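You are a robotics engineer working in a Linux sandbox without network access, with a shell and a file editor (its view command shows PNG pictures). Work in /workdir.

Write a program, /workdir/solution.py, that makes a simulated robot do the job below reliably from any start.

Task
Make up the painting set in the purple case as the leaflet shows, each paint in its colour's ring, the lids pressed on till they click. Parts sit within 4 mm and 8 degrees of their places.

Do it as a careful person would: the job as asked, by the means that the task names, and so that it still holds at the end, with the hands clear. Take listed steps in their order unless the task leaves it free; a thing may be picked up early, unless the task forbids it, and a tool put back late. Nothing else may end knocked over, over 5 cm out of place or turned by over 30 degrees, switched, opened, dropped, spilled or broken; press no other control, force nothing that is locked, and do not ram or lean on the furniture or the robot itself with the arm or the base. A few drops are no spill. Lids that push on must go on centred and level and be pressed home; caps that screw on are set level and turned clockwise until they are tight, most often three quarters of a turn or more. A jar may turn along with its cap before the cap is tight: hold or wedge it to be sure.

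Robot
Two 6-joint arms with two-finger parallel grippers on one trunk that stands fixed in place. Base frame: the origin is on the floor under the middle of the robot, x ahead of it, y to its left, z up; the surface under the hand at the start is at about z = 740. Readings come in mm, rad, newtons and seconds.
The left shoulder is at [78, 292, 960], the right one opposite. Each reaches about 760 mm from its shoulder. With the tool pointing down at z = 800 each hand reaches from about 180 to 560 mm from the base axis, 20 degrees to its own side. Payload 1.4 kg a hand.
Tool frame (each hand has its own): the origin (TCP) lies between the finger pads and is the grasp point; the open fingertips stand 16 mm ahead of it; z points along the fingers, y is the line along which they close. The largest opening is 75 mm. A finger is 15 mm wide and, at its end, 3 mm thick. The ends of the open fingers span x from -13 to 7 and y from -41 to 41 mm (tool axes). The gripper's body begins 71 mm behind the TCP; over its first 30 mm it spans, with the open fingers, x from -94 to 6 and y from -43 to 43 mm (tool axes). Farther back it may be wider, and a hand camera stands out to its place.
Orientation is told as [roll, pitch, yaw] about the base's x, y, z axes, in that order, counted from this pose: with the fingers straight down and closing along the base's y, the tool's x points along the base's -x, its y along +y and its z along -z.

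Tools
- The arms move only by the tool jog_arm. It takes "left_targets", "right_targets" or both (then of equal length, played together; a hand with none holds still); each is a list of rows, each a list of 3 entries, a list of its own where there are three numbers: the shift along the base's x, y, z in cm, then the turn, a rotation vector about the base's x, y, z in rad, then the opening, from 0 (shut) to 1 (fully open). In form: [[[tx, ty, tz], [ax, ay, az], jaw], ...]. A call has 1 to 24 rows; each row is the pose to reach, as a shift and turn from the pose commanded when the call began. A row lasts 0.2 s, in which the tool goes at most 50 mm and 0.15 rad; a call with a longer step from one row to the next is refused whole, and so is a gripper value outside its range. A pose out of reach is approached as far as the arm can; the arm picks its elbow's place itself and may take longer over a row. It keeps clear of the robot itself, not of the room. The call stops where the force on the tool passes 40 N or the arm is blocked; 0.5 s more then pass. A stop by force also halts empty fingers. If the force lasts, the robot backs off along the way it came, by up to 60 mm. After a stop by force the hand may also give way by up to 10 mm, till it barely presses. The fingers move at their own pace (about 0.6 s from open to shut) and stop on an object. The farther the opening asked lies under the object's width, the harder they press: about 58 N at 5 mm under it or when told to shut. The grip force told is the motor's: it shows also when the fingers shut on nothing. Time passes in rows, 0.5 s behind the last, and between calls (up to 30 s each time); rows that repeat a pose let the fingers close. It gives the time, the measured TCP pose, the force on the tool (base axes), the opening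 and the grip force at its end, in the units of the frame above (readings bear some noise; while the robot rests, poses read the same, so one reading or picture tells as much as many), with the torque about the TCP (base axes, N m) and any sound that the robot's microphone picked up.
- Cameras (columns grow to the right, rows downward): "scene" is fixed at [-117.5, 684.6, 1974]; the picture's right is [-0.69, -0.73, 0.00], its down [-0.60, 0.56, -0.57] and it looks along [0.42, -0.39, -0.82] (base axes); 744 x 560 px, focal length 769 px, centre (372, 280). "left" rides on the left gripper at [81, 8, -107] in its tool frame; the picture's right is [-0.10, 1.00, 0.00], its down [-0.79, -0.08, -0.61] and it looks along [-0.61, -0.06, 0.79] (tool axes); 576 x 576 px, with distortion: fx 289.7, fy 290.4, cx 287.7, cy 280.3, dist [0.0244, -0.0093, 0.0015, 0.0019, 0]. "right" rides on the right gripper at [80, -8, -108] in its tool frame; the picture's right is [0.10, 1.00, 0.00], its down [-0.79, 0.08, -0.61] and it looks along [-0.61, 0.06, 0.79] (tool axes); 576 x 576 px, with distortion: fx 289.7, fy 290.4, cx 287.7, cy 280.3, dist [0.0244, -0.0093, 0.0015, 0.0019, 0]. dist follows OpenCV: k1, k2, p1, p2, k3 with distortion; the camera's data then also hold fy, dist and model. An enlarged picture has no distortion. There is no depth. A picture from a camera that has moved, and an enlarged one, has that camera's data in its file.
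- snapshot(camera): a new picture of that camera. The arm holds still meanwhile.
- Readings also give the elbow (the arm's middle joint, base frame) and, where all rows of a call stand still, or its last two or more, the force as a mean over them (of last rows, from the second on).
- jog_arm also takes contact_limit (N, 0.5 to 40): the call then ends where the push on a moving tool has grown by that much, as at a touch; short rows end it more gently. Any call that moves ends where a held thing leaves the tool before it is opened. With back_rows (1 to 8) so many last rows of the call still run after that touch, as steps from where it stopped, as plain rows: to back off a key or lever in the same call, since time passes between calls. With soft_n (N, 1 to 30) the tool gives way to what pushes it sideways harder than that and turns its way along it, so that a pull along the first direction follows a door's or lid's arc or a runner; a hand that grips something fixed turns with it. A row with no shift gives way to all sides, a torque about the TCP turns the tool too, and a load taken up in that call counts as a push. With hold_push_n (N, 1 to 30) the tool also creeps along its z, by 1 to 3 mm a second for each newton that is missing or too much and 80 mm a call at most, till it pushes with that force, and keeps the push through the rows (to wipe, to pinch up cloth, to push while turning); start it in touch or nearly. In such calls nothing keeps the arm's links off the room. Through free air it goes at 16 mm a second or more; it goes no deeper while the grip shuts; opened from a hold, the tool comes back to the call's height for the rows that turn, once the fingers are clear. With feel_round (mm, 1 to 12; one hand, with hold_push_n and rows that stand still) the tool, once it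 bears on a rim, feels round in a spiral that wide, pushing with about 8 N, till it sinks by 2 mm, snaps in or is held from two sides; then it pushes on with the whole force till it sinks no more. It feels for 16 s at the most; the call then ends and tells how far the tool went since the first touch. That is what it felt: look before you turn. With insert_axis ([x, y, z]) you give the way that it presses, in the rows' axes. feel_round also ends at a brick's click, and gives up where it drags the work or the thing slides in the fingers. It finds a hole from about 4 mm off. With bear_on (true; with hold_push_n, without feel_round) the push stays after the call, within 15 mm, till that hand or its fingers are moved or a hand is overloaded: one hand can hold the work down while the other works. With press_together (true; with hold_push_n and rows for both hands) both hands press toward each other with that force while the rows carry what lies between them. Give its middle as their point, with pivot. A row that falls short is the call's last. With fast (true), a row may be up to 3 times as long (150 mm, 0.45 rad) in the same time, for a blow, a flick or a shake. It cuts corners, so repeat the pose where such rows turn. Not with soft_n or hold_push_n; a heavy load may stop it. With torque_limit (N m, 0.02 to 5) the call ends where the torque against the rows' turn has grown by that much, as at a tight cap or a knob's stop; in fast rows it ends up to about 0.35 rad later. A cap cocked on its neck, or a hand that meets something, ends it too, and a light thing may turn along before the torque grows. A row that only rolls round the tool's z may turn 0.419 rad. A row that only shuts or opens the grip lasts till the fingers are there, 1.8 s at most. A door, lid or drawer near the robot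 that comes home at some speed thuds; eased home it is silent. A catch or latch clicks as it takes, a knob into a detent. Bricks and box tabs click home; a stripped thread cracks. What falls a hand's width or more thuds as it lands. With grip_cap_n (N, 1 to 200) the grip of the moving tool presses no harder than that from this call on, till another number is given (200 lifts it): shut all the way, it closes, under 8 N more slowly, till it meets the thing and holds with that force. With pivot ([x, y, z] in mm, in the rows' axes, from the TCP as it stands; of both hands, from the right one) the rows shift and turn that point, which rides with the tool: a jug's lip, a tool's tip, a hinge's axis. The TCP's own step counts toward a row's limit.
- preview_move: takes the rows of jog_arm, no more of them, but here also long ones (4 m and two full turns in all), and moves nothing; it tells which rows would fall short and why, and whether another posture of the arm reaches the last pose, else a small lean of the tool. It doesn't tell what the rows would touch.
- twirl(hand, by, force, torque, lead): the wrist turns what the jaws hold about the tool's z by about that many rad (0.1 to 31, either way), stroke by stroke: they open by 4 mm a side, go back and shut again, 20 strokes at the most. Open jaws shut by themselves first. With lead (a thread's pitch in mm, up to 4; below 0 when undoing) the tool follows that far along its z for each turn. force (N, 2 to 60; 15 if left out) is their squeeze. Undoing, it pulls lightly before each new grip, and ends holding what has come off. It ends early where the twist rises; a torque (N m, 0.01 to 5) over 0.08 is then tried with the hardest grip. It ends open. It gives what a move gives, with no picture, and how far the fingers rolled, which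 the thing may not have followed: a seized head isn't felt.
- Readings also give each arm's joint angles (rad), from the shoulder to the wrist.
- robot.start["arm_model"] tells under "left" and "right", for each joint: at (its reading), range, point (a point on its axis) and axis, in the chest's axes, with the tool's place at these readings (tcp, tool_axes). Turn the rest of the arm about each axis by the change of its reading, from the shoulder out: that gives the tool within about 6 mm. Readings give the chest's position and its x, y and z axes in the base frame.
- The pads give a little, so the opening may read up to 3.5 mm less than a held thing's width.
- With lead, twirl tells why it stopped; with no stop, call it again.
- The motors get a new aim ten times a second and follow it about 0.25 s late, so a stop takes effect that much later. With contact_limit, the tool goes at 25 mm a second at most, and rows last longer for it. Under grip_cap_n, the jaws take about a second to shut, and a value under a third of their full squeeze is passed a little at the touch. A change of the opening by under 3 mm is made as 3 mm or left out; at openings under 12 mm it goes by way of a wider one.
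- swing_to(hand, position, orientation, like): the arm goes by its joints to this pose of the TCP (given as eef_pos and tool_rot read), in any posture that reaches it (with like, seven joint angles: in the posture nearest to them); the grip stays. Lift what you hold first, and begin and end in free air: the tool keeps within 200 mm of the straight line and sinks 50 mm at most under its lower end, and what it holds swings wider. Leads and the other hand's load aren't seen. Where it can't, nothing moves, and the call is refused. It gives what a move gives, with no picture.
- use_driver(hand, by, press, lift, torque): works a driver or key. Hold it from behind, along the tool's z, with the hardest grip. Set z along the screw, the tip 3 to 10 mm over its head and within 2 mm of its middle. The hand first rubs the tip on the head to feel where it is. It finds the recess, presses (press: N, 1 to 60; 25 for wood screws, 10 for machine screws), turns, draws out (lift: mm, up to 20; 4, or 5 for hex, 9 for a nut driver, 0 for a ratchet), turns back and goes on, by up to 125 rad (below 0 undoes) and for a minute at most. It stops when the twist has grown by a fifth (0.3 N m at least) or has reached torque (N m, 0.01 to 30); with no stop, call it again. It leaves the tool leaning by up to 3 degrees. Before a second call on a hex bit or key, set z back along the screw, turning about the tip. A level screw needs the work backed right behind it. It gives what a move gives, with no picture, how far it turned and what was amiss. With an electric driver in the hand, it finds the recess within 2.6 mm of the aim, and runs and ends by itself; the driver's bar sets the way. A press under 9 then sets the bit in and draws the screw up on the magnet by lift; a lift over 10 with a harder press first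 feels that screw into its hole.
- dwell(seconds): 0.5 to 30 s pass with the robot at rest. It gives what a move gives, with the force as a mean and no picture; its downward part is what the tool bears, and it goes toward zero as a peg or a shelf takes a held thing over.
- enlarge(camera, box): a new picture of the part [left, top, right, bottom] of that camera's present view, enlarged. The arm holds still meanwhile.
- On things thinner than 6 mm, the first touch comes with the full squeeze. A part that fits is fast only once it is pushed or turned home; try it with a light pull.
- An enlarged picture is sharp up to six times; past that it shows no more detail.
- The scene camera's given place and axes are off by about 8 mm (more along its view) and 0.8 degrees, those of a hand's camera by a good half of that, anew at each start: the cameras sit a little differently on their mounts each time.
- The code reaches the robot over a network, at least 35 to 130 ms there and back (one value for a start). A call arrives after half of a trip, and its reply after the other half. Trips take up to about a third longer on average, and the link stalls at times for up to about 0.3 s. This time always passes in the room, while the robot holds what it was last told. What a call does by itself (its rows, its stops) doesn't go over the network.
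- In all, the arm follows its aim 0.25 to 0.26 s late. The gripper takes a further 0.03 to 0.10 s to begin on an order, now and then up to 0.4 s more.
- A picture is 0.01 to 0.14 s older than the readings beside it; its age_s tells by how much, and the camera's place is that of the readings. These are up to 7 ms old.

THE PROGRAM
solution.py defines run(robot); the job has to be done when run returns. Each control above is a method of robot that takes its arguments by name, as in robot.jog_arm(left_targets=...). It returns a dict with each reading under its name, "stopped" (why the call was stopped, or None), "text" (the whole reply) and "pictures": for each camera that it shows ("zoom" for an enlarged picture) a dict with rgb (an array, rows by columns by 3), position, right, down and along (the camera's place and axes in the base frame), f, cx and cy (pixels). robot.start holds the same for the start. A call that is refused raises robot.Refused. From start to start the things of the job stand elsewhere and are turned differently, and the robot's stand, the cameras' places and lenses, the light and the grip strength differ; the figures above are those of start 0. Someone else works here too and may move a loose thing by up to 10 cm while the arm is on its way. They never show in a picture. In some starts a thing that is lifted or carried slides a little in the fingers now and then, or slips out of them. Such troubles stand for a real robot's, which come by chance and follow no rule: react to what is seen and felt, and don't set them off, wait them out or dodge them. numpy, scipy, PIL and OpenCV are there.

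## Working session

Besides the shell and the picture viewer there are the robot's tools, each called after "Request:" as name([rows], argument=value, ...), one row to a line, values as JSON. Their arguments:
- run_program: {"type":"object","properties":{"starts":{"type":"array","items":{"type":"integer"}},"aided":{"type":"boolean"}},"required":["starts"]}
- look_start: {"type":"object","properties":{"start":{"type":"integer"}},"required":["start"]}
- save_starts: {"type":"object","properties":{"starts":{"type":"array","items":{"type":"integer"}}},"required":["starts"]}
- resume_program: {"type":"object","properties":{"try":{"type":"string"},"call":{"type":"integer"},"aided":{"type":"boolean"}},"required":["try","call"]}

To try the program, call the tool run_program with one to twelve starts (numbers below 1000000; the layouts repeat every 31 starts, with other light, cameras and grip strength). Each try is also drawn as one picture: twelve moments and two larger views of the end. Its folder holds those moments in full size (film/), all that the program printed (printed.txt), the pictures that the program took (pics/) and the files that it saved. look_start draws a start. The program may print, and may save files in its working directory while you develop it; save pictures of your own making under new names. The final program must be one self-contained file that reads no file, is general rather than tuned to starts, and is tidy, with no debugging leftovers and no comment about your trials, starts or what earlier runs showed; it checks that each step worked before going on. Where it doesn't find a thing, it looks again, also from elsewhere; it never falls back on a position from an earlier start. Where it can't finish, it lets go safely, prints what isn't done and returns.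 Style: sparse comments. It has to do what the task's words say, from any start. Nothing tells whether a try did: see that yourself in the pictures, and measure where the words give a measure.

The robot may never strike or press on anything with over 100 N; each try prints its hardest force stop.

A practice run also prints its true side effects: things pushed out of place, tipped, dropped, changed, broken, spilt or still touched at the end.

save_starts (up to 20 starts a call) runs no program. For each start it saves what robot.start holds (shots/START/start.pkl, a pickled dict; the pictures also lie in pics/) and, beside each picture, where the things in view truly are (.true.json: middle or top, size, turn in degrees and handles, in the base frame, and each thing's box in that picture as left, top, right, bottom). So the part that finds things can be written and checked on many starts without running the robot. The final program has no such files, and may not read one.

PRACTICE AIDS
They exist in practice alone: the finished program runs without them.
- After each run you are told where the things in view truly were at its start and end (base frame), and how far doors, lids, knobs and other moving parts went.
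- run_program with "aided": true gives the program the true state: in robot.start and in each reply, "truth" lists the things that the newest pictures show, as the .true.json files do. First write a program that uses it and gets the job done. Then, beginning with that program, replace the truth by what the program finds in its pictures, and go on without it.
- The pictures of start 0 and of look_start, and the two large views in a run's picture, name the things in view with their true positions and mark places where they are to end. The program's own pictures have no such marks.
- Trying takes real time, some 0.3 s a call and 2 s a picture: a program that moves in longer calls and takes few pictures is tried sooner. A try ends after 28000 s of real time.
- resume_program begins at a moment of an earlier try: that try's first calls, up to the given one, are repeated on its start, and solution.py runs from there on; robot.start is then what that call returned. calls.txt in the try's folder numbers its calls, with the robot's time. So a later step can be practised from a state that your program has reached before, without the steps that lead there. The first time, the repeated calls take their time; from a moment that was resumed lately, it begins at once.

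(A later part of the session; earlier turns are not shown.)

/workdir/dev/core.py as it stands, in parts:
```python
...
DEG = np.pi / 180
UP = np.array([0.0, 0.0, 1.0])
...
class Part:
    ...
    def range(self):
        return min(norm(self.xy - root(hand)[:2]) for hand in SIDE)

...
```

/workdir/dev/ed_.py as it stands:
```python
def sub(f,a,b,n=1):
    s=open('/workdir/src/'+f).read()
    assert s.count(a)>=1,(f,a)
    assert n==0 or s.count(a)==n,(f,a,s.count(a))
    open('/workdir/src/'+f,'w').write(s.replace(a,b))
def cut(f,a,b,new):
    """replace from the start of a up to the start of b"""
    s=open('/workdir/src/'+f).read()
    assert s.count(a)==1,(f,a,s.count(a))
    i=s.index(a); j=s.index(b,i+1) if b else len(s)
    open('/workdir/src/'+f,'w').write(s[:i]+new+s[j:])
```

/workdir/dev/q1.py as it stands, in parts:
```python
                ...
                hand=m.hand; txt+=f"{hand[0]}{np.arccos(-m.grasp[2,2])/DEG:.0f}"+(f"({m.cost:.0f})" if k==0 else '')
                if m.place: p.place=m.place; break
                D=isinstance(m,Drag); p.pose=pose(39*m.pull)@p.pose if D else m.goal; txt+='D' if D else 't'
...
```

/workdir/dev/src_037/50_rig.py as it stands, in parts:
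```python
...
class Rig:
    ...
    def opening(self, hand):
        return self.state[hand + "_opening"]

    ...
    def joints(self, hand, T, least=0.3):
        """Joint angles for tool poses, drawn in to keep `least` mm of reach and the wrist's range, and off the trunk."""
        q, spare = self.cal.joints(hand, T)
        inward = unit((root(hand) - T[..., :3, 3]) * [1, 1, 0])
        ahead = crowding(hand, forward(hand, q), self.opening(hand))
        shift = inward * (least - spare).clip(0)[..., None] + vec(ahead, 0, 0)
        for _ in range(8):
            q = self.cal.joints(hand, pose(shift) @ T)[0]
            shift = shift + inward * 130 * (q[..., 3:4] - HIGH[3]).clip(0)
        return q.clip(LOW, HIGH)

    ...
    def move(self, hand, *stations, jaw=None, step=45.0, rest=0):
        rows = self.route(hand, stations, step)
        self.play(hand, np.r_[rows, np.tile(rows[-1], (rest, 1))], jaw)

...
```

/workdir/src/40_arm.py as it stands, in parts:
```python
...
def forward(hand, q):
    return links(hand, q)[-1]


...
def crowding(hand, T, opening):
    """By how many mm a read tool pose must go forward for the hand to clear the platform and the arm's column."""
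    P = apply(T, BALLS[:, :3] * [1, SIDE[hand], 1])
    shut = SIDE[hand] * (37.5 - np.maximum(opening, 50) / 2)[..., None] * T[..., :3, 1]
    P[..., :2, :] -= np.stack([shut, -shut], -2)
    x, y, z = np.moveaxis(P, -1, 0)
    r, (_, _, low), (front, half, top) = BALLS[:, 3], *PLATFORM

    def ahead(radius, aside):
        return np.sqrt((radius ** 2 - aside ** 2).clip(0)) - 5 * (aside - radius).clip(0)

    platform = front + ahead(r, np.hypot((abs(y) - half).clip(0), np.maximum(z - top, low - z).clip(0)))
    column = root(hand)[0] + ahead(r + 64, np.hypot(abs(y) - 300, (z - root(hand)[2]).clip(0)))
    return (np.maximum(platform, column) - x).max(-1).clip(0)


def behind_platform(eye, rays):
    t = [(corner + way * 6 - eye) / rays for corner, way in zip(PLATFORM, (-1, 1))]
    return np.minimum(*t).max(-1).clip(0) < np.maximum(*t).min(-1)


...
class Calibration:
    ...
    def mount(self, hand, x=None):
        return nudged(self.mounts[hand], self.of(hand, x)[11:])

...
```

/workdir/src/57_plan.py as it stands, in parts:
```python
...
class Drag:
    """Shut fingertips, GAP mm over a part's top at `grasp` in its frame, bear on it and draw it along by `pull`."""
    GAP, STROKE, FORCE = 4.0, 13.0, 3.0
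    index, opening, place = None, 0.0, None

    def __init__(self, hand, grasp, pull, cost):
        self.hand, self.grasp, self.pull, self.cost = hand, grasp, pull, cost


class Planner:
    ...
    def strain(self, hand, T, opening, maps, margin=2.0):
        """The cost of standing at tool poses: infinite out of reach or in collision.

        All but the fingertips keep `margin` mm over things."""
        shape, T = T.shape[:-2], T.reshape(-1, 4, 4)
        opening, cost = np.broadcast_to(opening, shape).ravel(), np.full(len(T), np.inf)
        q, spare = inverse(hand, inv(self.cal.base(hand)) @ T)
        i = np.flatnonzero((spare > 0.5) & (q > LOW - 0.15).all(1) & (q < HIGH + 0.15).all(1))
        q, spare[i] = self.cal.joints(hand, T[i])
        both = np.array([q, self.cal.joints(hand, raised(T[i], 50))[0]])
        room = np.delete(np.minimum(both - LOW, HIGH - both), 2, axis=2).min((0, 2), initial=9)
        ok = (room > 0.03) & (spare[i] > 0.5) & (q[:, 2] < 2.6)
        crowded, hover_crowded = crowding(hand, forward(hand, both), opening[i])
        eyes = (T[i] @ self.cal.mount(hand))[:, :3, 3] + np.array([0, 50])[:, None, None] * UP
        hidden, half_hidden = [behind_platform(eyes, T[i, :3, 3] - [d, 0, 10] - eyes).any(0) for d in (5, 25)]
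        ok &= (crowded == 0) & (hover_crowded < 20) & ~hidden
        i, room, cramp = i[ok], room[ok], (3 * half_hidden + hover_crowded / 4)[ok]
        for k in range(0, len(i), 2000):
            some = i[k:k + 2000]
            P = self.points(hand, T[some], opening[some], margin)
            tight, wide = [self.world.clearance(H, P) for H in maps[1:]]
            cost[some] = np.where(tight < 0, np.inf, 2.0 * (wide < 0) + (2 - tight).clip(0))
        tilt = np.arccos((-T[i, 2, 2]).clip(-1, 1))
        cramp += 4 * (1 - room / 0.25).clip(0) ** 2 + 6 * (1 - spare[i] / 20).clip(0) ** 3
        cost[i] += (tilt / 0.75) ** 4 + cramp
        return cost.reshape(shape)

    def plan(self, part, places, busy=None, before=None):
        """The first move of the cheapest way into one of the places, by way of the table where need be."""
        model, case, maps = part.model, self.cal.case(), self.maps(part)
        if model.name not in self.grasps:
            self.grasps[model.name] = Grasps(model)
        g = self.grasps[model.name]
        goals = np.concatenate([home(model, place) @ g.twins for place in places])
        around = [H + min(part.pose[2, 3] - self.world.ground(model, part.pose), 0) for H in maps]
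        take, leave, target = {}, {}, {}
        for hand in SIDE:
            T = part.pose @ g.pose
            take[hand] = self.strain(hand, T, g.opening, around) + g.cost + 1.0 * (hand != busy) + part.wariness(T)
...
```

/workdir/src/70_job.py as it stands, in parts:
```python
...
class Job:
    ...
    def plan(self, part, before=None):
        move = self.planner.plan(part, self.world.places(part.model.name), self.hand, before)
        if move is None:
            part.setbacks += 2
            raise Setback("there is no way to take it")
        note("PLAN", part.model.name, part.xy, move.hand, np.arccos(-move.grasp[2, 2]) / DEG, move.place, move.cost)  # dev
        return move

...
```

```bash
cd /workdir/dev && python3 - <<'E'
from ed_ import *
sub('40_arm.py','return (np.maximum(platform, column) - x).max(-1).clip(0)','return (np.maximum(platform, column) - x).max(-1)')
sub('50_rig.py','ahead = crowding(hand, forward(hand, q), self.opening(hand))','ahead = crowding(hand, forward(hand, q), self.opening(hand)).clip(0)')
cut('57_plan.py','''        crowded, hover_crowded''','''        for k in range(0, len(i), 2000)''','''        crowded = crowding(hand, forward(hand, both), opening[i])
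        eyes = (T[i] @ self.cal.mount(hand))[:, :3, 3] + np.array([0, 50])[:, None, None] * UP
        hidden, half_hidden = [behind_platform(eyes, T[i, :3, 3] - [d, 0, 10] - eyes).any(0) for d in (5, 25)]
        ok &= (crowded[0] < 0) & (crowded[1] < 20) & ~hidden
        i, room, cramp = i[ok], room[ok], (3 * half_hidden + (crowded + 6).clip(0).sum(0) / 4)[ok]
''')
sub('57_plan.py','''        model, case, maps = part.model, self.cal.case(), self.maps(part)
        if model.name''','''        if isinstance(before, Drag):
            return before
        model, case, maps = part.model, self.cal.case(), self.maps(part)
        if model.name''')
sub('57_plan.py','''    index, opening, place = None, 0.0, None
''','''    opening = 0.0
''')
sub('70_job.py','''np.arccos(-move.grasp[2, 2]) / DEG, move.place, move.cost)''','''np.arccos(-move.grasp[2, 2]) / DEG, getattr(move, "place", "drag"), move.cost)''')
E
cd .. && grep -n "\.index\|move.place\|m.place" src/*.py dev/q1.py; sed -i 's/if m.place: p.place/if getattr(m,"place",0): p.place/' dev/q1.py; python3 dev/build.py && python3 dev/nf.py lid  | cut -c1-160; (python3 dev/q1.py 24 26 28 > /tmp/qa.txt 2>&1 & BX=15 python3 dev/q1.py 21 12 29 24 26 28 > /tmp/qb.txt 2>&1; wait; cat /tmp/qa.txt /tmp/qb.txt)
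```

```text
src/36_parts.py:207:            cv2.fillPoly(drawn, [np.round(corners * 8).astype(np.int32)], hues.index(hue) + 1, shift=3)
src/57_plan.py:82:        self.hand, self.index, self.goal, self.place, self.cost = hand, i, goal, place, cost
src/57_plan.py:151:                take[hand] += 8 * ((np.arange(len(T)) != before.index) | (hand != before.hand))
src/60_sight.py:195:        note("in hand", between(guess, best.pose)[:3], between(guess, best.pose)[3:] / DEG, best.share, best.crisp, fits.index(best))  # dev
src/70_job.py:264:            lack = self.lack_of_room(part) if move.place and left else 0
src/70_job.py:422:        part.pose, part.place = self.cal.case() @ move.goal, move.place
src/70_job.py:440:        elif move.place:
dev/q1.py:29:                if m.place: p.place=m.place; break
[ 0.    0.01 -0.    0.   -0.    0.    0.   -0.04 -0.   -0.   -0.02  0.    0.    0.    0.    0.    0.  ]
lid
   0    inf  1/ 1  |  7.9/-32r   0 |  6.7/-32r   0 |  5.4/-32r   0 |  2.3/-32l   0 |  2.1/-24r  20 |  2.1/-24l  20 |  2.0/-14l -30 |  0.0/  0l -50
  48    inf  1/ 1  |  7.9/-32r   0 |  6.6/-32l   0 |  5.4/-32l   0 |  2.3/-32l   0 |  2.1/-24l -20 |  2.1/-24l  20 |  1.7/ 49r 150 |  0.0/  0l -50
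  90    inf  1/ 1  |  7.9/-32r   0 |  6.6/-32l   0 |  5.4/-32l   0 |  2.3/-32l   0 |  2.1/-24l -20 |  2.1/-24l  20 |  1.7/ 49r 150 |  0.0/  0l -50
 135    inf  1/ 1  |  8.7/-32l -10 |  6.6/-32l   0 |  5.4/-32l   0 |  2.3/-32l   0 |  2.1/-24l -20 |  2.1/ 49r 160 |  1.3/ 45r 160 |  0.0/  0l -50
 200    inf  1/ 1  |  8.7/-32l -10 |  6.6/-32l   0 |  5.4/-32l   0 |  2.3/-32l   0 |  2.1/-24l -20 |  2.1/-24l  20 |  1.7/ 49r 150 |  0.0/  0l -50
 250    inf  1/ 1  |  8.7/-32l -10 |  6.6/-32l   0 |  5.4/-32l   0 |  2.3/-32l   0 |  2.1/-24l -20 |  2.1/-24l  20 |  2.0/-14l -30 |  0.0/  0l -40
 300    inf  1/ 1  |  8.7/-32l -10 |  6.6/-32l   0 |  5.4/-32l   0 |  2.3/-32l   0 |  2.1/-24l -20 |  2.1/-24l  20 |  2.0/-14l -30 |  1.7/ 49r 120
 350    inf  1/ 1  |  8.7/-32l -10 |  6.6/-32l   0 |  5.4/-32l   0 |  2.3/-32l   0 |  2.1/-24l -20 |  2.1/-24l  20 |  2.0/-14l -30 |  2.0/-14l -50
 394    inf  1/ 1  |  8.7/-32l -10 |  6.6/-32l   0 |  5.4/-32l   0 |  2.3/-32l   0 |  2.1/-24l -20 |  2.1/-24l  20 |  2.0/-14l -30 |  0.0/  0l  50
 450  3.6/-32l  60 |  2.3/-32l  50 |  2.1/-24l  20 |  2.0/-14l  10 |  0.6/  0l   0 |  0.0/  0l   0 |  0.0/  0l   0 |  0.0/  0l -20 |  0.0/  0l -50
24 L 15 butt:l24(15)tl0
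26 L 2 
28 L 1 
21 L 15 butt:l24(15)tl0
12 L 1 
29 L 1 brus:l0(10)tl0
24 L 2 butt:l24(15)tl0
26 L 2 dais:l32(13)tl19
28 L 1 
```

Request:
run_program(starts=[24,57,59,86,88,90,83,74,60,103,100,98], aided=true)

```text
start 24: the program ran to its end; ended at 765 s after 369 calls; force stops 0; side effects: none; picture: runs/039_start24/film.png
truly, at the start (base frame, mm): painting set case middle [418.0, 157.0, 749.0], turned -176.0 degrees; chunky plaster star middle [412.0, 459.0, 752.0], turned 33.0 degrees; chunky plaster butterfly middle [194.0, 282.0, 749.0], turned -162.0 degrees; chunky plaster daisy middle [340.0, 406.0, 752.0], turned -5.0 degrees; chunky plaster frog middle [217.0, 531.0, 749.0], turned -97.0 degrees; chunky plaster heart middle [450.0, 345.0, 752.0], turned -51.0 degrees; chunky plaster paw middle [582.0, 458.0, 749.0], turned 81.0 degrees; red paint pot middle [528.0, -299.0, 755.0], turned -106.0 degrees; yellow paint pot middle [416.0, -115.0, 755.0], turned -9.0 degrees; green paint pot middle [277.0, -100.0, 755.0], turned 20.0 degrees; blue paint pot middle [355.0, -35.0, 755.0], turned 161.0 degrees; pink paint pot middle [265.0, -322.0, 755.0], turned -52.0 degrees; chunky paint brush middle [199.0, 394.0, 757.0], turned -163.0 degrees; chunky paint brush middle [241.0, 407.0, 757.0], turned -163.0 degrees; paint pot lid middle [395.0, -196.0, 746.0], turned 42.0 degrees; paint pot lid middle [587.0, -109.0, 746.0], turned -130.0 degrees
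truly, at the end (base frame, mm): painting set case middle [418.0, 156.0, 749.0], turned -177.0 degrees; chunky plaster star middle [488.0, 159.0, 757.0], turned -33.0 degrees; chunky plaster butterfly middle [418.0, 155.0, 757.0], turned -177.0 degrees; chunky plaster daisy middle [349.0, 149.0, 757.0], turned -117.0 degrees; chunky plaster frog middle [482.0, 219.0, 757.0], turned -177.0 degrees; chunky plaster heart middle [413.0, 217.0, 757.0], turned -177.0 degrees; chunky plaster paw middle [347.0, 212.0, 757.0], turned -176.0 degrees; red paint pot middle [534.0, 95.0, 763.0], turned -63.0 degrees; yellow paint pot middle [478.0, 92.0, 763.0], turned -74.0 degrees; green paint pot middle [422.0, 88.0, 763.0], turned -88.0 degrees; blue paint pot middle [365.0, 85.0, 763.0], turned 14.0 degrees; pink paint pot middle [310.0, 81.0, 763.0], turned -80.0 degrees; chunky paint brush middle [288.0, 177.0, 753.0], turned 3.0 degrees; chunky paint brush middle [544.0, 192.0, 753.0], turned 3.0 degrees; paint pot lid middle [310.0, 81.0, 775.0], turned 55.0 degrees; paint pot lid middle [478.0, 92.0, 775.0], turned -156.0 degrees
lid: it does not show between the fingers
[292] SETBACK lid it does not show between the f
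lid: there is no way to take it
[340] SETBACK lid there is no way to take it
lid: there is no way to take it
[346] SETBACK lid there is no way to take it
lid: there is no way to take it
[354] SETBACK lid there is no way to take it
lid: there is no way to take it
[362] SETBACK lid there is no way to take it
Not done: lid
[369] clock 764.80

start 57: the program ran to its end; ended at 693 s after 327 calls; force stops 0; side effects: none; picture: runs/039_start57/film.png
truly, at the start (base frame, mm): painting set case middle [369.0, -75.0, 749.0], turned -90.0 degrees; chunky plaster star middle [214.0, 33.0, 749.0], turned -19.0 degrees; chunky plaster butterfly middle [452.0, 213.0, 752.0], turned 29.0 degrees; chunky plaster daisy middle [190.0, 135.0, 749.0], turned -163.0 degrees; chunky plaster frog middle [438.0, 396.0, 749.0], turned 110.0 degrees; chunky plaster heart middle [553.0, 121.0, 749.0], turned 101.0 degrees; chunky plaster paw middle [269.0, 140.0, 749.0], turned 94.0 degrees; red paint pot middle [332.0, -403.0, 755.0], turned 107.0 degrees; yellow paint pot middle [481.0, -336.0, 755.0], turned 88.0 degrees; green paint pot middle [244.0, -377.0, 755.0], turned 150.0 degrees; blue paint pot middle [493.0, -430.0, 755.0], turned 162.0 degrees; pink paint pot middle [340.0, -312.0, 755.0], turned -59.0 degrees; chunky paint brush middle [218.0, 287.0, 757.0], turned 173.0 degrees; chunky paint brush middle [261.0, 281.0, 757.0], turned 173.0 degrees; paint pot lid middle [442.0, -550.0, 746.0], turned -115.0 degrees; paint pot lid middle [535.0, -248.0, 746.0], turned 34.0 degrees
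truly, at the end (base frame, mm): painting set case middle [368.0, -74.0, 749.0], turned -90.0 degrees; chunky plaster star middle [369.0, -5.0, 757.0], turned 54.0 degrees; chunky plaster butterfly middle [369.0, -73.0, 757.0], turned -90.0 degrees; chunky plaster daisy middle [371.0, -142.0, 757.0], turned 90.0 degrees; chunky plaster frog middle [307.0, -5.0, 757.0], turned -91.0 degrees; chunky plaster heart middle [306.0, -76.0, 757.0], turned -90.0 degrees; chunky plaster paw middle [307.0, -142.0, 757.0], turned -90.0 degrees; red paint pot middle [436.0, 38.0, 763.0], turned 48.0 degrees; yellow paint pot middle [435.0, -18.0, 763.0], turned 23.0 degrees; green paint pot middle [436.0, -74.0, 763.0], turned 137.0 degrees; blue paint pot middle [436.0, -130.0, 763.0], turned 80.0 degrees; pink paint pot middle [436.0, -186.0, 763.0], turned -149.0 degrees; chunky paint brush middle [340.0, 54.0, 753.0], turned 90.0 degrees; chunky paint brush middle [338.0, -203.0, 753.0], turned -90.0 degrees; paint pot lid middle [436.0, 38.0, 775.0], turned 135.0 degrees; paint pot lid middle [436.0, -130.0, 775.0], turned -94.0 degrees
The set is made up.
[327] clock 692.70

start 59: the program ran to its end; ended at 683 s after 341 calls; force stops 0; side effects: none; picture: runs/039_start59/film.png
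truly, at the start (base frame, mm): painting set case middle [358.0, 130.0, 749.0], turned -91.0 degrees; chunky plaster star middle [483.0, 601.0, 749.0], turned -14.0 degrees; chunky plaster butterfly middle [202.0, 220.0, 749.0], turned -48.0 degrees; chunky plaster daisy middle [551.0, 412.0, 749.0], turned -2.0 degrees; chunky plaster frog middle [414.0, 525.0, 752.0], turned 153.0 degrees; chunky plaster heart middle [474.0, 388.0, 751.0], turned 27.0 degrees; chunky plaster paw middle [584.0, 524.0, 749.0], turned -3.0 degrees; red paint pot middle [199.0, 89.0, 755.0], turned -140.0 degrees; yellow paint pot middle [536.0, -13.0, 755.0], turned -131.0 degrees; green paint pot middle [204.0, -307.0, 755.0], turned -125.0 degrees; blue paint pot middle [332.0, -340.0, 755.0], turned 103.0 degrees; pink paint pot middle [498.0, -94.0, 755.0], turned -17.0 degrees; chunky paint brush middle [231.0, 404.0, 757.0], turned 177.0 degrees; chunky paint brush middle [275.0, 401.0, 757.0], turned 177.0 degrees; paint pot lid middle [556.0, 156.0, 746.0], turned -121.0 degrees; paint pot lid middle [324.0, -179.0, 746.0], turned 21.0 degrees
truly, at the end (base frame, mm): painting set case middle [358.0, 130.0, 749.0], turned -91.0 degrees; chunky plaster star middle [364.0, 199.0, 757.0], turned -91.0 degrees; chunky plaster butterfly middle [361.0, 131.0, 757.0], turned -91.0 degrees; chunky plaster daisy middle [360.0, 61.0, 757.0], turned -91.0 degrees; chunky plaster frog middle [299.0, 198.0, 757.0], turned -91.0 degrees; chunky plaster heart middle [295.0, 129.0, 757.0], turned -91.0 degrees; chunky plaster paw middle [297.0, 61.0, 757.0], turned -91.0 degrees; red paint pot middle [428.0, 241.0, 763.0], turned 148.0 degrees; yellow paint pot middle [427.0, 184.0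, 763.0], turned 139.0 degrees; green paint pot middle [426.0, 129.0, 763.0], turned 46.0 degrees; blue paint pot middle [426.0, 72.0, 763.0], turned 38.0 degrees; pink paint pot middle [424.0, 17.0, 763.0], turned -67.0 degrees; chunky paint brush middle [331.0, 259.0, 753.0], turned 89.0 degrees; chunky paint brush middle [327.0, 2.0, 753.0], turned 89.0 degrees; paint pot lid middle [427.0, 184.0, 775.0], turned -91.0 degrees; paint pot lid middle [426.0, 72.0, 775.0], turned 121.0 degrees
The set is made up.
[341] clock 683.10

start 86: the program ran to its end; ended at 892 s after 406 calls; force stops 0; side effects: none; picture: runs/039_start86/film.png
truly, at the start (base frame, mm): painting set case middle [418.0, 157.0, 749.0], turned -176.0 degrees; chunky plaster star middle [412.0, 459.0, 752.0], turned 33.0 degrees; chunky plaster butterfly middle [194.0, 282.0, 749.0], turned -162.0 degrees; chunky plaster daisy middle [340.0, 406.0, 752.0], turned -5.0 degrees; chunky plaster frog middle [217.0, 531.0, 749.0], turned -97.0 degrees; chunky plaster heart middle [450.0, 345.0, 752.0], turned -51.0 degrees; chunky plaster paw middle [582.0, 458.0, 749.0], turned 81.0 degrees; red paint pot middle [528.0, -299.0, 755.0], turned -106.0 degrees; yellow paint pot middle [416.0, -115.0, 755.0], turned -9.0 degrees; green paint pot middle [277.0, -100.0, 755.0], turned 20.0 degrees; blue paint pot middle [355.0, -35.0, 755.0], turned 161.0 degrees; pink paint pot middle [265.0, -322.0, 755.0], turned -52.0 degrees; chunky paint brush middle [199.0, 394.0, 757.0], turned -163.0 degrees; chunky paint brush middle [241.0, 407.0, 757.0], turned -163.0 degrees; paint pot lid middle [395.0, -196.0, 746.0], turned 42.0 degrees; paint pot lid middle [587.0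, -109.0, 746.0], turned -130.0 degrees
truly, at the end (base frame, mm): painting set case middle [418.0, 157.0, 749.0], turned -177.0 degrees; chunky plaster star middle [487.0, 161.0, 757.0], turned -33.0 degrees; chunky plaster butterfly middle [419.0, 155.0, 757.0], turned -177.0 degrees; chunky plaster daisy middle [350.0, 149.0, 757.0], turned -117.0 degrees; chunky plaster frog middle [482.0, 220.0, 757.0], turned -176.0 degrees; chunky plaster heart middle [413.0, 218.0, 757.0], turned -177.0 degrees; chunky plaster paw middle [347.0, 212.0, 757.0], turned -176.0 degrees; red paint pot middle [534.0, 96.0, 763.0], turned -62.0 degrees; yellow paint pot middle [478.0, 93.0, 763.0], turned -74.0 degrees; green paint pot middle [422.0, 89.0, 763.0], turned -85.0 degrees; blue paint pot middle [365.0, 85.0, 763.0], turned 136.0 degrees; chunky paint brush middle [289.0, 176.0, 753.0], turned 3.0 degrees; chunky paint brush middle [544.0, 194.0, 753.0], turned 4.0 degrees; paint pot lid middle [311.0, 82.0, 775.0], turned -54.0 degrees; paint pot lid middle [478.0, 93.0, 775.0], turned -156.0 degrees; paint pot lid middle [422.0, 89.0, 775.0], turned -25.0 degrees
blue: it is not where it was
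[219] SETBACK blue it is not where it was
The set is made up.
[406] clock 892.30

start 88: the program ran to its end; ended at 676 s after 334 calls; force stops 0; side effects: none; picture: runs/039_start88/film.png
truly, at the start (base frame, mm): painting set case middle [369.0, -75.0, 749.0], turned -90.0 degrees; chunky plaster star middle [214.0, 33.0, 749.0], turned -19.0 degrees; chunky plaster butterfly middle [452.0, 213.0, 752.0], turned 29.0 degrees; chunky plaster daisy middle [190.0, 135.0, 749.0], turned -163.0 degrees; chunky plaster frog middle [438.0, 396.0, 749.0], turned 110.0 degrees; chunky plaster heart middle [553.0, 121.0, 749.0], turned 101.0 degrees; chunky plaster paw middle [269.0, 140.0, 749.0], turned 94.0 degrees; red paint pot middle [332.0, -403.0, 755.0], turned 107.0 degrees; yellow paint pot middle [481.0, -336.0, 755.0], turned 88.0 degrees; green paint pot middle [244.0, -377.0, 755.0], turned 150.0 degrees; blue paint pot middle [493.0, -430.0, 755.0], turned 162.0 degrees; pink paint pot middle [340.0, -312.0, 755.0], turned -59.0 degrees; chunky paint brush middle [218.0, 287.0, 757.0], turned 173.0 degrees; chunky paint brush middle [261.0, 281.0, 757.0], turned 173.0 degrees; paint pot lid middle [442.0, -550.0, 746.0], turned -115.0 degrees; paint pot lid middle [535.0, -248.0, 746.0], turned 34.0 degrees
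truly, at the end (base frame, mm): painting set case middle [368.0, -74.0, 749.0], turned -90.0 degrees; chunky plaster star middle [373.0, -6.0, 757.0], turned -89.0 degrees; chunky plaster butterfly middle [369.0, -72.0, 757.0], turned -90.0 degrees; chunky plaster daisy middle [371.0, -142.0, 757.0], turned 90.0 degrees; chunky plaster frog middle [308.0, -6.0, 757.0], turned -91.0 degrees; chunky plaster heart middle [305.0, -75.0, 757.0], turned -90.0 degrees; chunky plaster paw middle [307.0, -143.0, 757.0], turned -91.0 degrees; red paint pot middle [436.0, 38.0, 763.0], turned 48.0 degrees; yellow paint pot middle [436.0, -19.0, 763.0], turned 18.0 degrees; green paint pot middle [435.0, -74.0, 763.0], turned 141.0 degrees; blue paint pot middle [435.0, -130.0, 763.0], turned 81.0 degrees; pink paint pot middle [435.0, -186.0, 763.0], turned -147.0 degrees; chunky paint brush middle [339.0, 54.0, 753.0], turned 90.0 degrees; chunky paint brush middle [339.0, -203.0, 753.0], turned -90.0 degrees; paint pot lid middle [436.0, 38.0, 775.0], turned 134.0 degrees; paint pot lid middle [435.0, -130.0, 775.0], turned -96.0 degrees
The set is made up.
[333] clock 675.90

start 90: the program ran to its end; ended at 764 s after 368 calls; force stops 0; side effects: none; picture: runs/039_start90/film.png
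truly, at the start (base frame, mm): painting set case middle [358.0, 130.0, 749.0], turned -91.0 degrees; chunky plaster star middle [483.0, 601.0, 749.0], turned -14.0 degrees; chunky plaster butterfly middle [202.0, 220.0, 749.0], turned -48.0 degrees; chunky plaster daisy middle [551.0, 412.0, 749.0], turned -2.0 degrees; chunky plaster frog middle [414.0, 525.0, 752.0], turned 153.0 degrees; chunky plaster heart middle [474.0, 388.0, 751.0], turned 27.0 degrees; chunky plaster paw middle [584.0, 524.0, 749.0], turned -3.0 degrees; red paint pot middle [199.0, 89.0, 755.0], turned -140.0 degrees; yellow paint pot middle [536.0, -13.0, 755.0], turned -131.0 degrees; green paint pot middle [204.0, -307.0, 755.0], turned -125.0 degrees; blue paint pot middle [332.0, -340.0, 755.0], turned 103.0 degrees; pink paint pot middle [498.0, -94.0, 755.0], turned -17.0 degrees; chunky paint brush middle [231.0, 404.0, 757.0], turned 177.0 degrees; chunky paint brush middle [275.0, 401.0, 757.0], turned 177.0 degrees; paint pot lid middle [556.0, 156.0, 746.0], turned -121.0 degrees; paint pot lid middle [324.0, -179.0, 746.0], turned 21.0 degrees
truly, at the end (base frame, mm): painting set case middle [358.0, 130.0, 749.0], turned -91.0 degrees; chunky plaster star middle [363.0, 197.0, 757.0], turned -92.0 degrees; chunky plaster butterfly middle [359.0, 132.0, 757.0], turned -91.0 degrees; chunky plaster daisy middle [359.0, 61.0, 757.0], turned -91.0 degrees; chunky plaster frog middle [300.0, 199.0, 757.0], turned -91.0 degrees; chunky plaster heart middle [295.0, 129.0, 757.0], turned -91.0 degrees; chunky plaster paw middle [296.0, 62.0, 757.0], turned -91.0 degrees; red paint pot middle [427.0, 242.0, 763.0], turned 109.0 degrees; yellow paint pot middle [426.0, 185.0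, 763.0], turned 139.0 degrees; green paint pot middle [426.0, 129.0, 763.0], turned 44.0 degrees; blue paint pot middle [425.0, 73.0, 763.0], turned 42.0 degrees; pink paint pot middle [424.0, 17.0, 763.0], turned -66.0 degrees; chunky paint brush middle [331.0, 259.0, 753.0], turned -91.0 degrees; chunky paint brush middle [327.0, 2.0, 753.0], turned 89.0 degrees; paint pot lid middle [426.0, 185.0, 775.0], turned -91.0 degrees; paint pot lid middle [425.0, 73.0, 775.0], turned 120.0 degrees
lid: stopped in row 11 (right hand): the arm was blocked; the commanded pose is now the measured one
[290] SETBACK lid stopped in row 11 (right hand)
The set is made up.
[368] clock 764.40

start 83: the program ran to its end; ended at 806 s after 354 calls; force stops 0; side effects: none; picture: runs/039_start83/film.png
truly, at the start (base frame, mm): painting set case middle [434.0, -19.0, 749.0], turned -177.0 degrees; chunky plaster star middle [571.0, 231.0, 749.0], turned 16.0 degrees; chunky plaster butterfly middle [190.0, -71.0, 749.0], turned 55.0 degrees; chunky plaster daisy middle [444.0, 310.0, 752.0], turned 95.0 degrees; chunky plaster frog middle [409.0, 431.0, 749.0], turned -10.0 degrees; chunky plaster heart middle [217.0, 99.0, 749.0], turned 165.0 degrees; chunky plaster paw middle [423.0, 170.0, 752.0], turned -33.0 degrees; red paint pot middle [391.0, -207.0, 755.0], turned -129.0 degrees; yellow paint pot middle [590.0, -312.0, 755.0], turned 106.0 degrees; green paint pot middle [272.0, -244.0, 755.0], turned -168.0 degrees; blue paint pot middle [404.0, -320.0, 755.0], turned 19.0 degrees; pink paint pot middle [558.0, -406.0, 755.0], turned -152.0 degrees; chunky paint brush middle [212.0, 284.0, 757.0], turned -165.0 degrees; chunky paint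 brush middle [255.0, 295.0, 757.0], turned -165.0 degrees; paint pot lid middle [399.0, -380.0, 746.0], turned 66.0 degrees; paint pot lid middle [204.0, -163.0, 746.0], turned -36.0 degrees
truly, at the end (base frame, mm): painting set case middle [434.0, -18.0, 749.0], turned -177.0 degrees; chunky plaster star middle [500.0, -15.0, 757.0], turned 39.0 degrees; chunky plaster butterfly middle [434.0, -19.0, 757.0], turned -177.0 degrees; chunky plaster daisy middle [365.0, -25.0, 757.0], turned -57.0 degrees; chunky plaster frog middle [497.0, 47.0, 757.0], turned -175.0 degrees; chunky plaster heart middle [428.0, 43.0, 757.0], turned -177.0 degrees; chunky plaster paw middle [361.0, 38.0, 757.0], turned -177.0 degrees; red paint pot middle [550.0, -79.0, 763.0], turned -155.0 degrees; yellow paint pot middle [493.0, -82.0, 763.0], turned 39.0 degrees; green paint pot middle [437.0, -85.0, 763.0], turned 116.0 degrees; blue paint pot middle [381.0, -88.0, 763.0], turned -53.0 degrees; pink paint pot middle [326.0, -91.0, 763.0], turned -107.0 degrees; chunky paint brush middle [560.0, 17.0, 753.0], turned 3.0 degrees; chunky paint brush middle [303.0, 4.0, 753.0], turned -177.0 degrees; paint pot lid middle [437.0, -85.0, 775.0], turned -62.0 degrees; paint pot lid middle [550.0, -79.0, 775.0], turned -138.0 degrees
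The set is made up.
[353] clock 805.50

start 74: the program ran to its end; ended at 653 s after 325 calls; force stops 0; side effects: none; picture: runs/039_start74/film.png
truly, at the start (base frame, mm): painting set case middle [369.0, -25.0, 749.0], turned -90.0 degrees; chunky plaster star middle [366.0, 365.0, 752.0], turned -179.0 degrees; chunky plaster butterfly middle [528.0, 16.0, 749.0], turned 147.0 degrees; chunky plaster daisy middle [447.0, 414.0, 751.0], turned 154.0 degrees; chunky plaster frog middle [578.0, 350.0, 749.0], turned 82.0 degrees; chunky plaster heart middle [340.0, 191.0, 752.0], turned -35.0 degrees; chunky plaster paw middle [381.0, 490.0, 749.0], turned 97.0 degrees; red paint pot middle [571.0, -163.0, 755.0], turned 35.0 degrees; yellow paint pot middle [563.0, -438.0, 755.0], turned 174.0 degrees; green paint pot middle [363.0, -234.0, 755.0], turned -88.0 degrees; blue paint pot middle [638.0, -305.0, 755.0], turned 142.0 degrees; pink paint pot middle [432.0, -366.0, 755.0], turned -85.0 degrees; chunky paint brush middle [202.0, 290.0, 757.0], turned 174.0 degrees; chunky paint brush middle [246.0, 286.0, 757.0], turned 174.0 degrees; paint pot lid middle [266.0, -297.0, 746.0], turned 90.0 degrees; paint pot lid middle [554.0, -98.0, 746.0], turned 164.0 degrees
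truly, at the end (base frame, mm): painting set case middle [368.0, -25.0, 749.0], turned -90.0 degrees; chunky plaster star middle [369.0, 43.0, 757.0], turned 126.0 degrees; chunky plaster butterfly middle [370.0, -23.0, 757.0], turned -91.0 degrees; chunky plaster daisy middle [372.0, -92.0, 757.0], turned -30.0 degrees; chunky plaster frog middle [308.0, 42.0, 757.0], turned -91.0 degrees; chunky plaster heart middle [305.0, -26.0, 757.0], turned -90.0 degrees; chunky plaster paw middle [308.0, -93.0, 757.0], turned -90.0 degrees; red paint pot middle [436.0, 87.0, 763.0], turned 35.0 degrees; yellow paint pot middle [436.0, 31.0, 763.0], turned -129.0 degrees; green paint pot middle [436.0, -25.0, 763.0], turned -147.0 degrees; blue paint pot middle [436.0, -81.0, 763.0], turned 62.0 degrees; pink paint pot middle [436.0, -136.0, 763.0], turned -164.0 degrees; chunky paint brush middle [339.0, 103.0, 753.0], turned 90.0 degrees; chunky paint brush middle [340.0, -154.0, 753.0], turned -90.0 degrees; paint pot lid middle [436.0, -81.0, 775.0], turned -29.0 degrees; paint pot lid middle [436.0, 87.0, 775.0], turned 113.0 degrees
The set is made up.
[325] clock 653.30

start 60: the program ran to its end; ended at 628 s after 321 calls; force stops 0; side effects: none; picture: runs/039_start60/film.png
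truly, at the start (base frame, mm): painting set case middle [394.0, 126.0, 749.0], turned -177.0 degrees; chunky plaster star middle [528.0, 364.0, 749.0], turned 163.0 degrees; chunky plaster butterfly middle [565.0, 544.0, 749.0], turned 137.0 degrees; chunky plaster daisy middle [231.0, 613.0, 749.0], turned 101.0 degrees; chunky plaster frog middle [425.0, 648.0, 749.0], turned -150.0 degrees; chunky plaster heart middle [349.0, 342.0, 752.0], turned -94.0 degrees; chunky plaster paw middle [359.0, 419.0, 752.0], turned 170.0 degrees; red paint pot middle [224.0, -278.0, 755.0], turned -128.0 degrees; yellow paint pot middle [417.0, -147.0, 755.0], turned 33.0 degrees; green paint pot middle [330.0, -226.0, 755.0], turned -84.0 degrees; blue paint pot middle [544.0, -320.0, 755.0], turned 134.0 degrees; pink paint pot middle [350.0, -75.0, 755.0], turned 106.0 degrees; chunky paint brush middle [208.0, 487.0, 757.0], turned 177.0 degrees; chunky paint brush middle [252.0, 485.0, 757.0], turned 177.0 degrees; paint pot lid middle [281.0, -135.0, 746.0], turned -136.0 degrees; paint pot lid middle [511.0, -240.0, 746.0], turned -146.0 degrees
truly, at the end (base frame, mm): painting set case middle [394.0, 125.0, 749.0], turned -177.0 degrees; chunky plaster star middle [459.0, 125.0, 757.0], turned 111.0 degrees; chunky plaster butterfly middle [395.0, 124.0, 757.0], turned -177.0 degrees; chunky plaster daisy middle [326.0, 118.0, 757.0], turned -57.0 degrees; chunky plaster frog middle [458.0, 188.0, 757.0], turned -176.0 degrees; chunky plaster heart middle [389.0, 186.0, 757.0], turned -177.0 degrees; chunky plaster paw middle [322.0, 181.0, 757.0], turned -177.0 degrees; red paint pot middle [509.0, 64.0, 763.0], turned -106.0 degrees; yellow paint pot middle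 [454.0, 60.0, 763.0], turned -34.0 degrees; green paint pot middle [398.0, 57.0, 763.0], turned -152.0 degrees; blue paint pot middle [342.0, 53.0, 763.0], turned 47.0 degrees; pink paint pot middle [287.0, 50.0, 763.0], turned -23.0 degrees; chunky paint brush middle [520.0, 161.0, 753.0], turned 4.0 degrees; chunky paint brush middle [264.0, 145.0, 753.0], turned 3.0 degrees; paint pot lid middle [454.0, 60.0, 775.0], turned 177.0 degrees; paint pot lid middle [287.0, 50.0, 775.0], turned 119.0 degrees
The set is made up.
[321] clock 628.50

start 103: the program ran to its end; ended at 981 s after 493 calls; force stops 0; side effects: none; picture: runs/039_start103/film.png
truly, at the start (base frame, mm): painting set case middle [557.0, 108.0, 749.0], turned -174.0 degrees; chunky plaster star middle [680.0, 600.0, 749.0], turned -80.0 degrees; chunky plaster butterfly middle [487.0, 287.0, 749.0], turned 155.0 degrees; chunky plaster daisy middle [501.0, 628.0, 749.0], turned 35.0 degrees; chunky plaster frog middle [341.0, 112.0, 749.0], turned -99.0 degrees; chunky plaster heart middle [328.0, 306.0, 749.0], turned -163.0 degrees; chunky plaster paw middle [366.0, 570.0, 749.0], turned -18.0 degrees; red paint pot middle [394.0, -254.0, 755.0], turned -148.0 degrees; yellow paint pot middle [590.0, -290.0, 755.0], turned -51.0 degrees; green paint pot middle [476.0, -190.0, 755.0], turned -155.0 degrees; blue paint pot middle [490.0, -128.0, 755.0], turned 24.0 degrees; pink paint pot middle [565.0, -212.0, 755.0], turned -13.0 degrees; chunky paint brush middle [374.0, 436.0, 757.0], turned 170.0 degrees; chunky paint brush middle [417.0, 428.0, 757.0], turned 170.0 degrees; paint pot lid middle [336.0, -52.0, 746.0], turned 89.0 degrees; paint pot lid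 middle [474.0, -296.0, 746.0], turned 64.0 degrees
truly, at the end (base frame, mm): painting set case middle [555.0, 107.0, 749.0], turned -174.0 degrees; chunky plaster star middle [625.0, 110.0, 757.0], turned -102.0 degrees; chunky plaster butterfly middle [558.0, 105.0, 757.0], turned -175.0 degrees; chunky plaster daisy middle [488.0, 97.0, 757.0], turned -54.0 degrees; chunky plaster frog middle [617.0, 173.0, 757.0], turned -174.0 degrees; chunky plaster heart middle [548.0, 168.0, 757.0], turned -174.0 degrees; chunky plaster paw middle [481.0, 160.0, 757.0], turned -174.0 degrees; red paint pot middle [673.0, 51.0, 763.0], turned -176.0 degrees; yellow paint pot middle [617.0, 46.0, 763.0], turned -31.0 degrees; green paint pot middle [562.0, 40.0, 763.0], turned -148.0 degrees; blue paint pot middle [506.0, 35.0, 763.0], turned 60.0 degrees; pink paint pot middle [450.0, 29.0, 763.0], turned 4.0 degrees; chunky paint brush middle [425.0, 122.0, 753.0], turned 6.0 degrees; chunky paint brush middle [680.0, 148.0, 753.0], turned -174.0 degrees; paint pot lid middle [673.0, 51.0, 775.0], turned 153.0 degrees; paint pot lid middle [450.0, 29.0, 775.0], turned -40.0 degrees
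star: stopped in row 9 (left hand): the held thing left the tool; the commanded pose is now the measured one
[107] SETBACK star stopped in row 9 (left hand): 
frog: stopped in row 12 (left hand): the held thing left the tool; the commanded pose is now the measured one
[189] SETBACK frog stopped in row 12 (left hand):
frog: it does not show in its place
[198] SETBACK frog it does not show in its place
frog: stopped in row 5 (left hand): the held thing left the tool; the commanded pose is now the measured one
[211] SETBACK frog stopped in row 5 (left hand): 
frog: stopped in row 5 (left hand): the held thing left the tool; the commanded pose is now the measured one
[228] SETBACK frog stopped in row 5 (left hand): 
frog: its place is out of reach with this hold
[250] SETBACK frog its place is out of reach with
frog: it is not where it was
[267] SETBACK frog it is not where it was
lid: stopped in row 11 (right hand): the arm was blocked; the commanded pose is now the measured one
[487] SETBACK lid stopped in row 11 (right hand)
The set is made up.
[493] clock 980.90

start 100: the program ran to its end; ended at 788 s after 396 calls; force stops 0; side effects: none; picture: runs/039_start100/film.png
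truly, at the start (base frame, mm): painting set case middle [576.0, -14.0, 749.0], turned -85.0 degrees; chunky plaster star middle [401.0, 178.0, 749.0], turned -177.0 degrees; chunky plaster butterfly middle [346.0, 98.0, 749.0], turned 30.0 degrees; chunky plaster daisy middle [610.0, 291.0, 749.0], turned 86.0 degrees; chunky plaster frog middle [619.0, 217.0, 749.0], turned -75.0 degrees; chunky plaster heart middle [668.0, 372.0, 749.0], turned 123.0 degrees; chunky plaster paw middle [346.0, 457.0, 749.0], turned 58.0 degrees; red paint pot middle [780.0, -381.0, 755.0], turned -146.0 degrees; yellow paint pot middle [311.0, 21.0, 755.0], turned 46.0 degrees; green paint pot middle [420.0, -272.0, 755.0], turned -104.0 degrees; blue paint pot middle [567.0, -239.0, 755.0], turned -25.0 degrees; pink paint pot middle [410.0, -176.0, 755.0], turned -106.0 degrees; chunky paint brush middle [306.0, 334.0, 757.0], turned -176.0 degrees; chunky paint brush middle [350.0, 337.0, 757.0], turned -176.0 degrees; paint pot lid middle [329.0, -102.0, 746.0], turned -67.0 degrees; paint pot lid middle [596.0, -320.0, 746.0], turned -154.0 degrees
truly, at the end (base frame, mm): painting set case middle [568.0, -14.0, 749.0], turned -86.0 degrees; chunky plaster star middle [567.0, 52.0, 757.0], turned -157.0 degrees; chunky plaster butterfly middle [570.0, -12.0, 757.0], turned -86.0 degrees; chunky plaster daisy middle [577.0, -82.0, 757.0], turned 94.0 degrees; chunky plaster frog middle [504.0, 50.0, 757.0], turned -86.0 degrees; chunky plaster heart middle [506.0, -19.0, 757.0], turned -86.0 degrees; chunky plaster paw middle [514.0, -87.0, 757.0], turned -85.0 degrees; red paint pot middle [627.0, 103.0, 763.0], turned -13.0 degrees; yellow paint pot middle [631.0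, 47.0, 763.0], turned 141.0 degrees; green paint pot middle [635.0, -8.0, 763.0], turned -81.0 degrees; blue paint pot middle [639.0, -65.0, 763.0], turned 3.0 degrees; pink paint pot middle [643.0, -120.0, 763.0], turned -105.0 degrees; chunky paint brush middle [529.0, 112.0, 753.0], turned 94.0 degrees; chunky paint brush middle [551.0, -144.0, 753.0], turned -86.0 degrees; paint pot lid middle [627.0, 103.0, 775.0], turned 18.0 degrees; paint pot lid middle [639.0, -65.0, 775.0], turned -179.0 degrees
butterfly: the fingers missed it
[131] SETBACK butterfly the fingers missed it
The set is made up.
[396] clock 788.40

start 98: the program ran to its end; ended at 788 s after 395 calls; force stops 0; side effects: none; picture: runs/039_start98/film.png
truly, at the start (base frame, mm): painting set case middle [519.0, 25.0, 749.0], turned -90.0 degrees; chunky plaster star middle [697.0, 148.0, 749.0], turned 8.0 degrees; chunky plaster butterfly middle [720.0, -3.0, 749.0], turned -83.0 degrees; chunky plaster daisy middle [724.0, 348.0, 749.0], turned 131.0 degrees; chunky plaster frog middle [458.0, 440.0, 752.0], turned -9.0 degrees; chunky plaster heart middle [574.0, 537.0, 749.0], turned -57.0 degrees; chunky plaster paw middle [386.0, 490.0, 749.0], turned 159.0 degrees; red paint pot middle [796.0, -340.0, 755.0], turned 179.0 degrees; yellow paint pot middle [385.0, -300.0, 755.0], turned 122.0 degrees; green paint pot middle [688.0, -151.0, 755.0], turned 40.0 degrees; blue paint pot middle [374.0, -74.0, 755.0], turned 49.0 degrees; pink paint pot middle [507.0, -361.0, 755.0], turned -142.0 degrees; chunky paint brush middle [363.0, 284.0, 757.0], turned -180.0 degrees; chunky paint brush middle [407.0, 284.0, 757.0], turned -180.0 degrees; paint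 pot lid middle [709.0, -257.0, 746.0], turned -147.0 degrees; paint pot lid middle [360.0, -10.0, 746.0], turned 99.0 degrees
truly, at the end (base frame, mm): painting set case middle [516.0, 23.0, 749.0], turned -91.0 degrees; chunky plaster star middle [521.0, 92.0, 757.0], turned -18.0 degrees; chunky plaster butterfly middle [519.0, 25.0, 757.0], turned -91.0 degrees; chunky plaster daisy middle [519.0, -46.0, 757.0], turned 30.0 degrees; chunky plaster frog middle [457.0, 92.0, 757.0], turned -94.0 degrees; chunky plaster heart middle [455.0, 21.0, 757.0], turned -90.0 degrees; chunky plaster paw middle [456.0, -45.0, 757.0], turned -91.0 degrees; red paint pot middle [585.0, 134.0, 763.0], turned -43.0 degrees; yellow paint pot middle [584.0, 78.0, 763.0], turned 80.0 degrees; green paint pot middle [585.0, 23.0, 763.0], turned 39.0 degrees; blue paint pot middle [584.0, -33.0, 763.0], turned 79.0 degrees; pink paint pot middle [583.0, -89.0, 763.0], turned -152.0 degrees; chunky paint brush middle [489.0, 151.0, 753.0], turned -91.0 degrees; chunky paint brush middle [488.0, -106.0, 753.0], turned -91.0 degrees; paint pot lid middle [585.0, 23.0, 775.0], turned -148.0 degrees; paint pot lid middle [584.0, 78.0, 775.0], turned 88.0 degrees
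butterfly: the fingers missed it
[69] SETBACK butterfly the fingers missed it
The set is made up.
[395] clock 787.60
```

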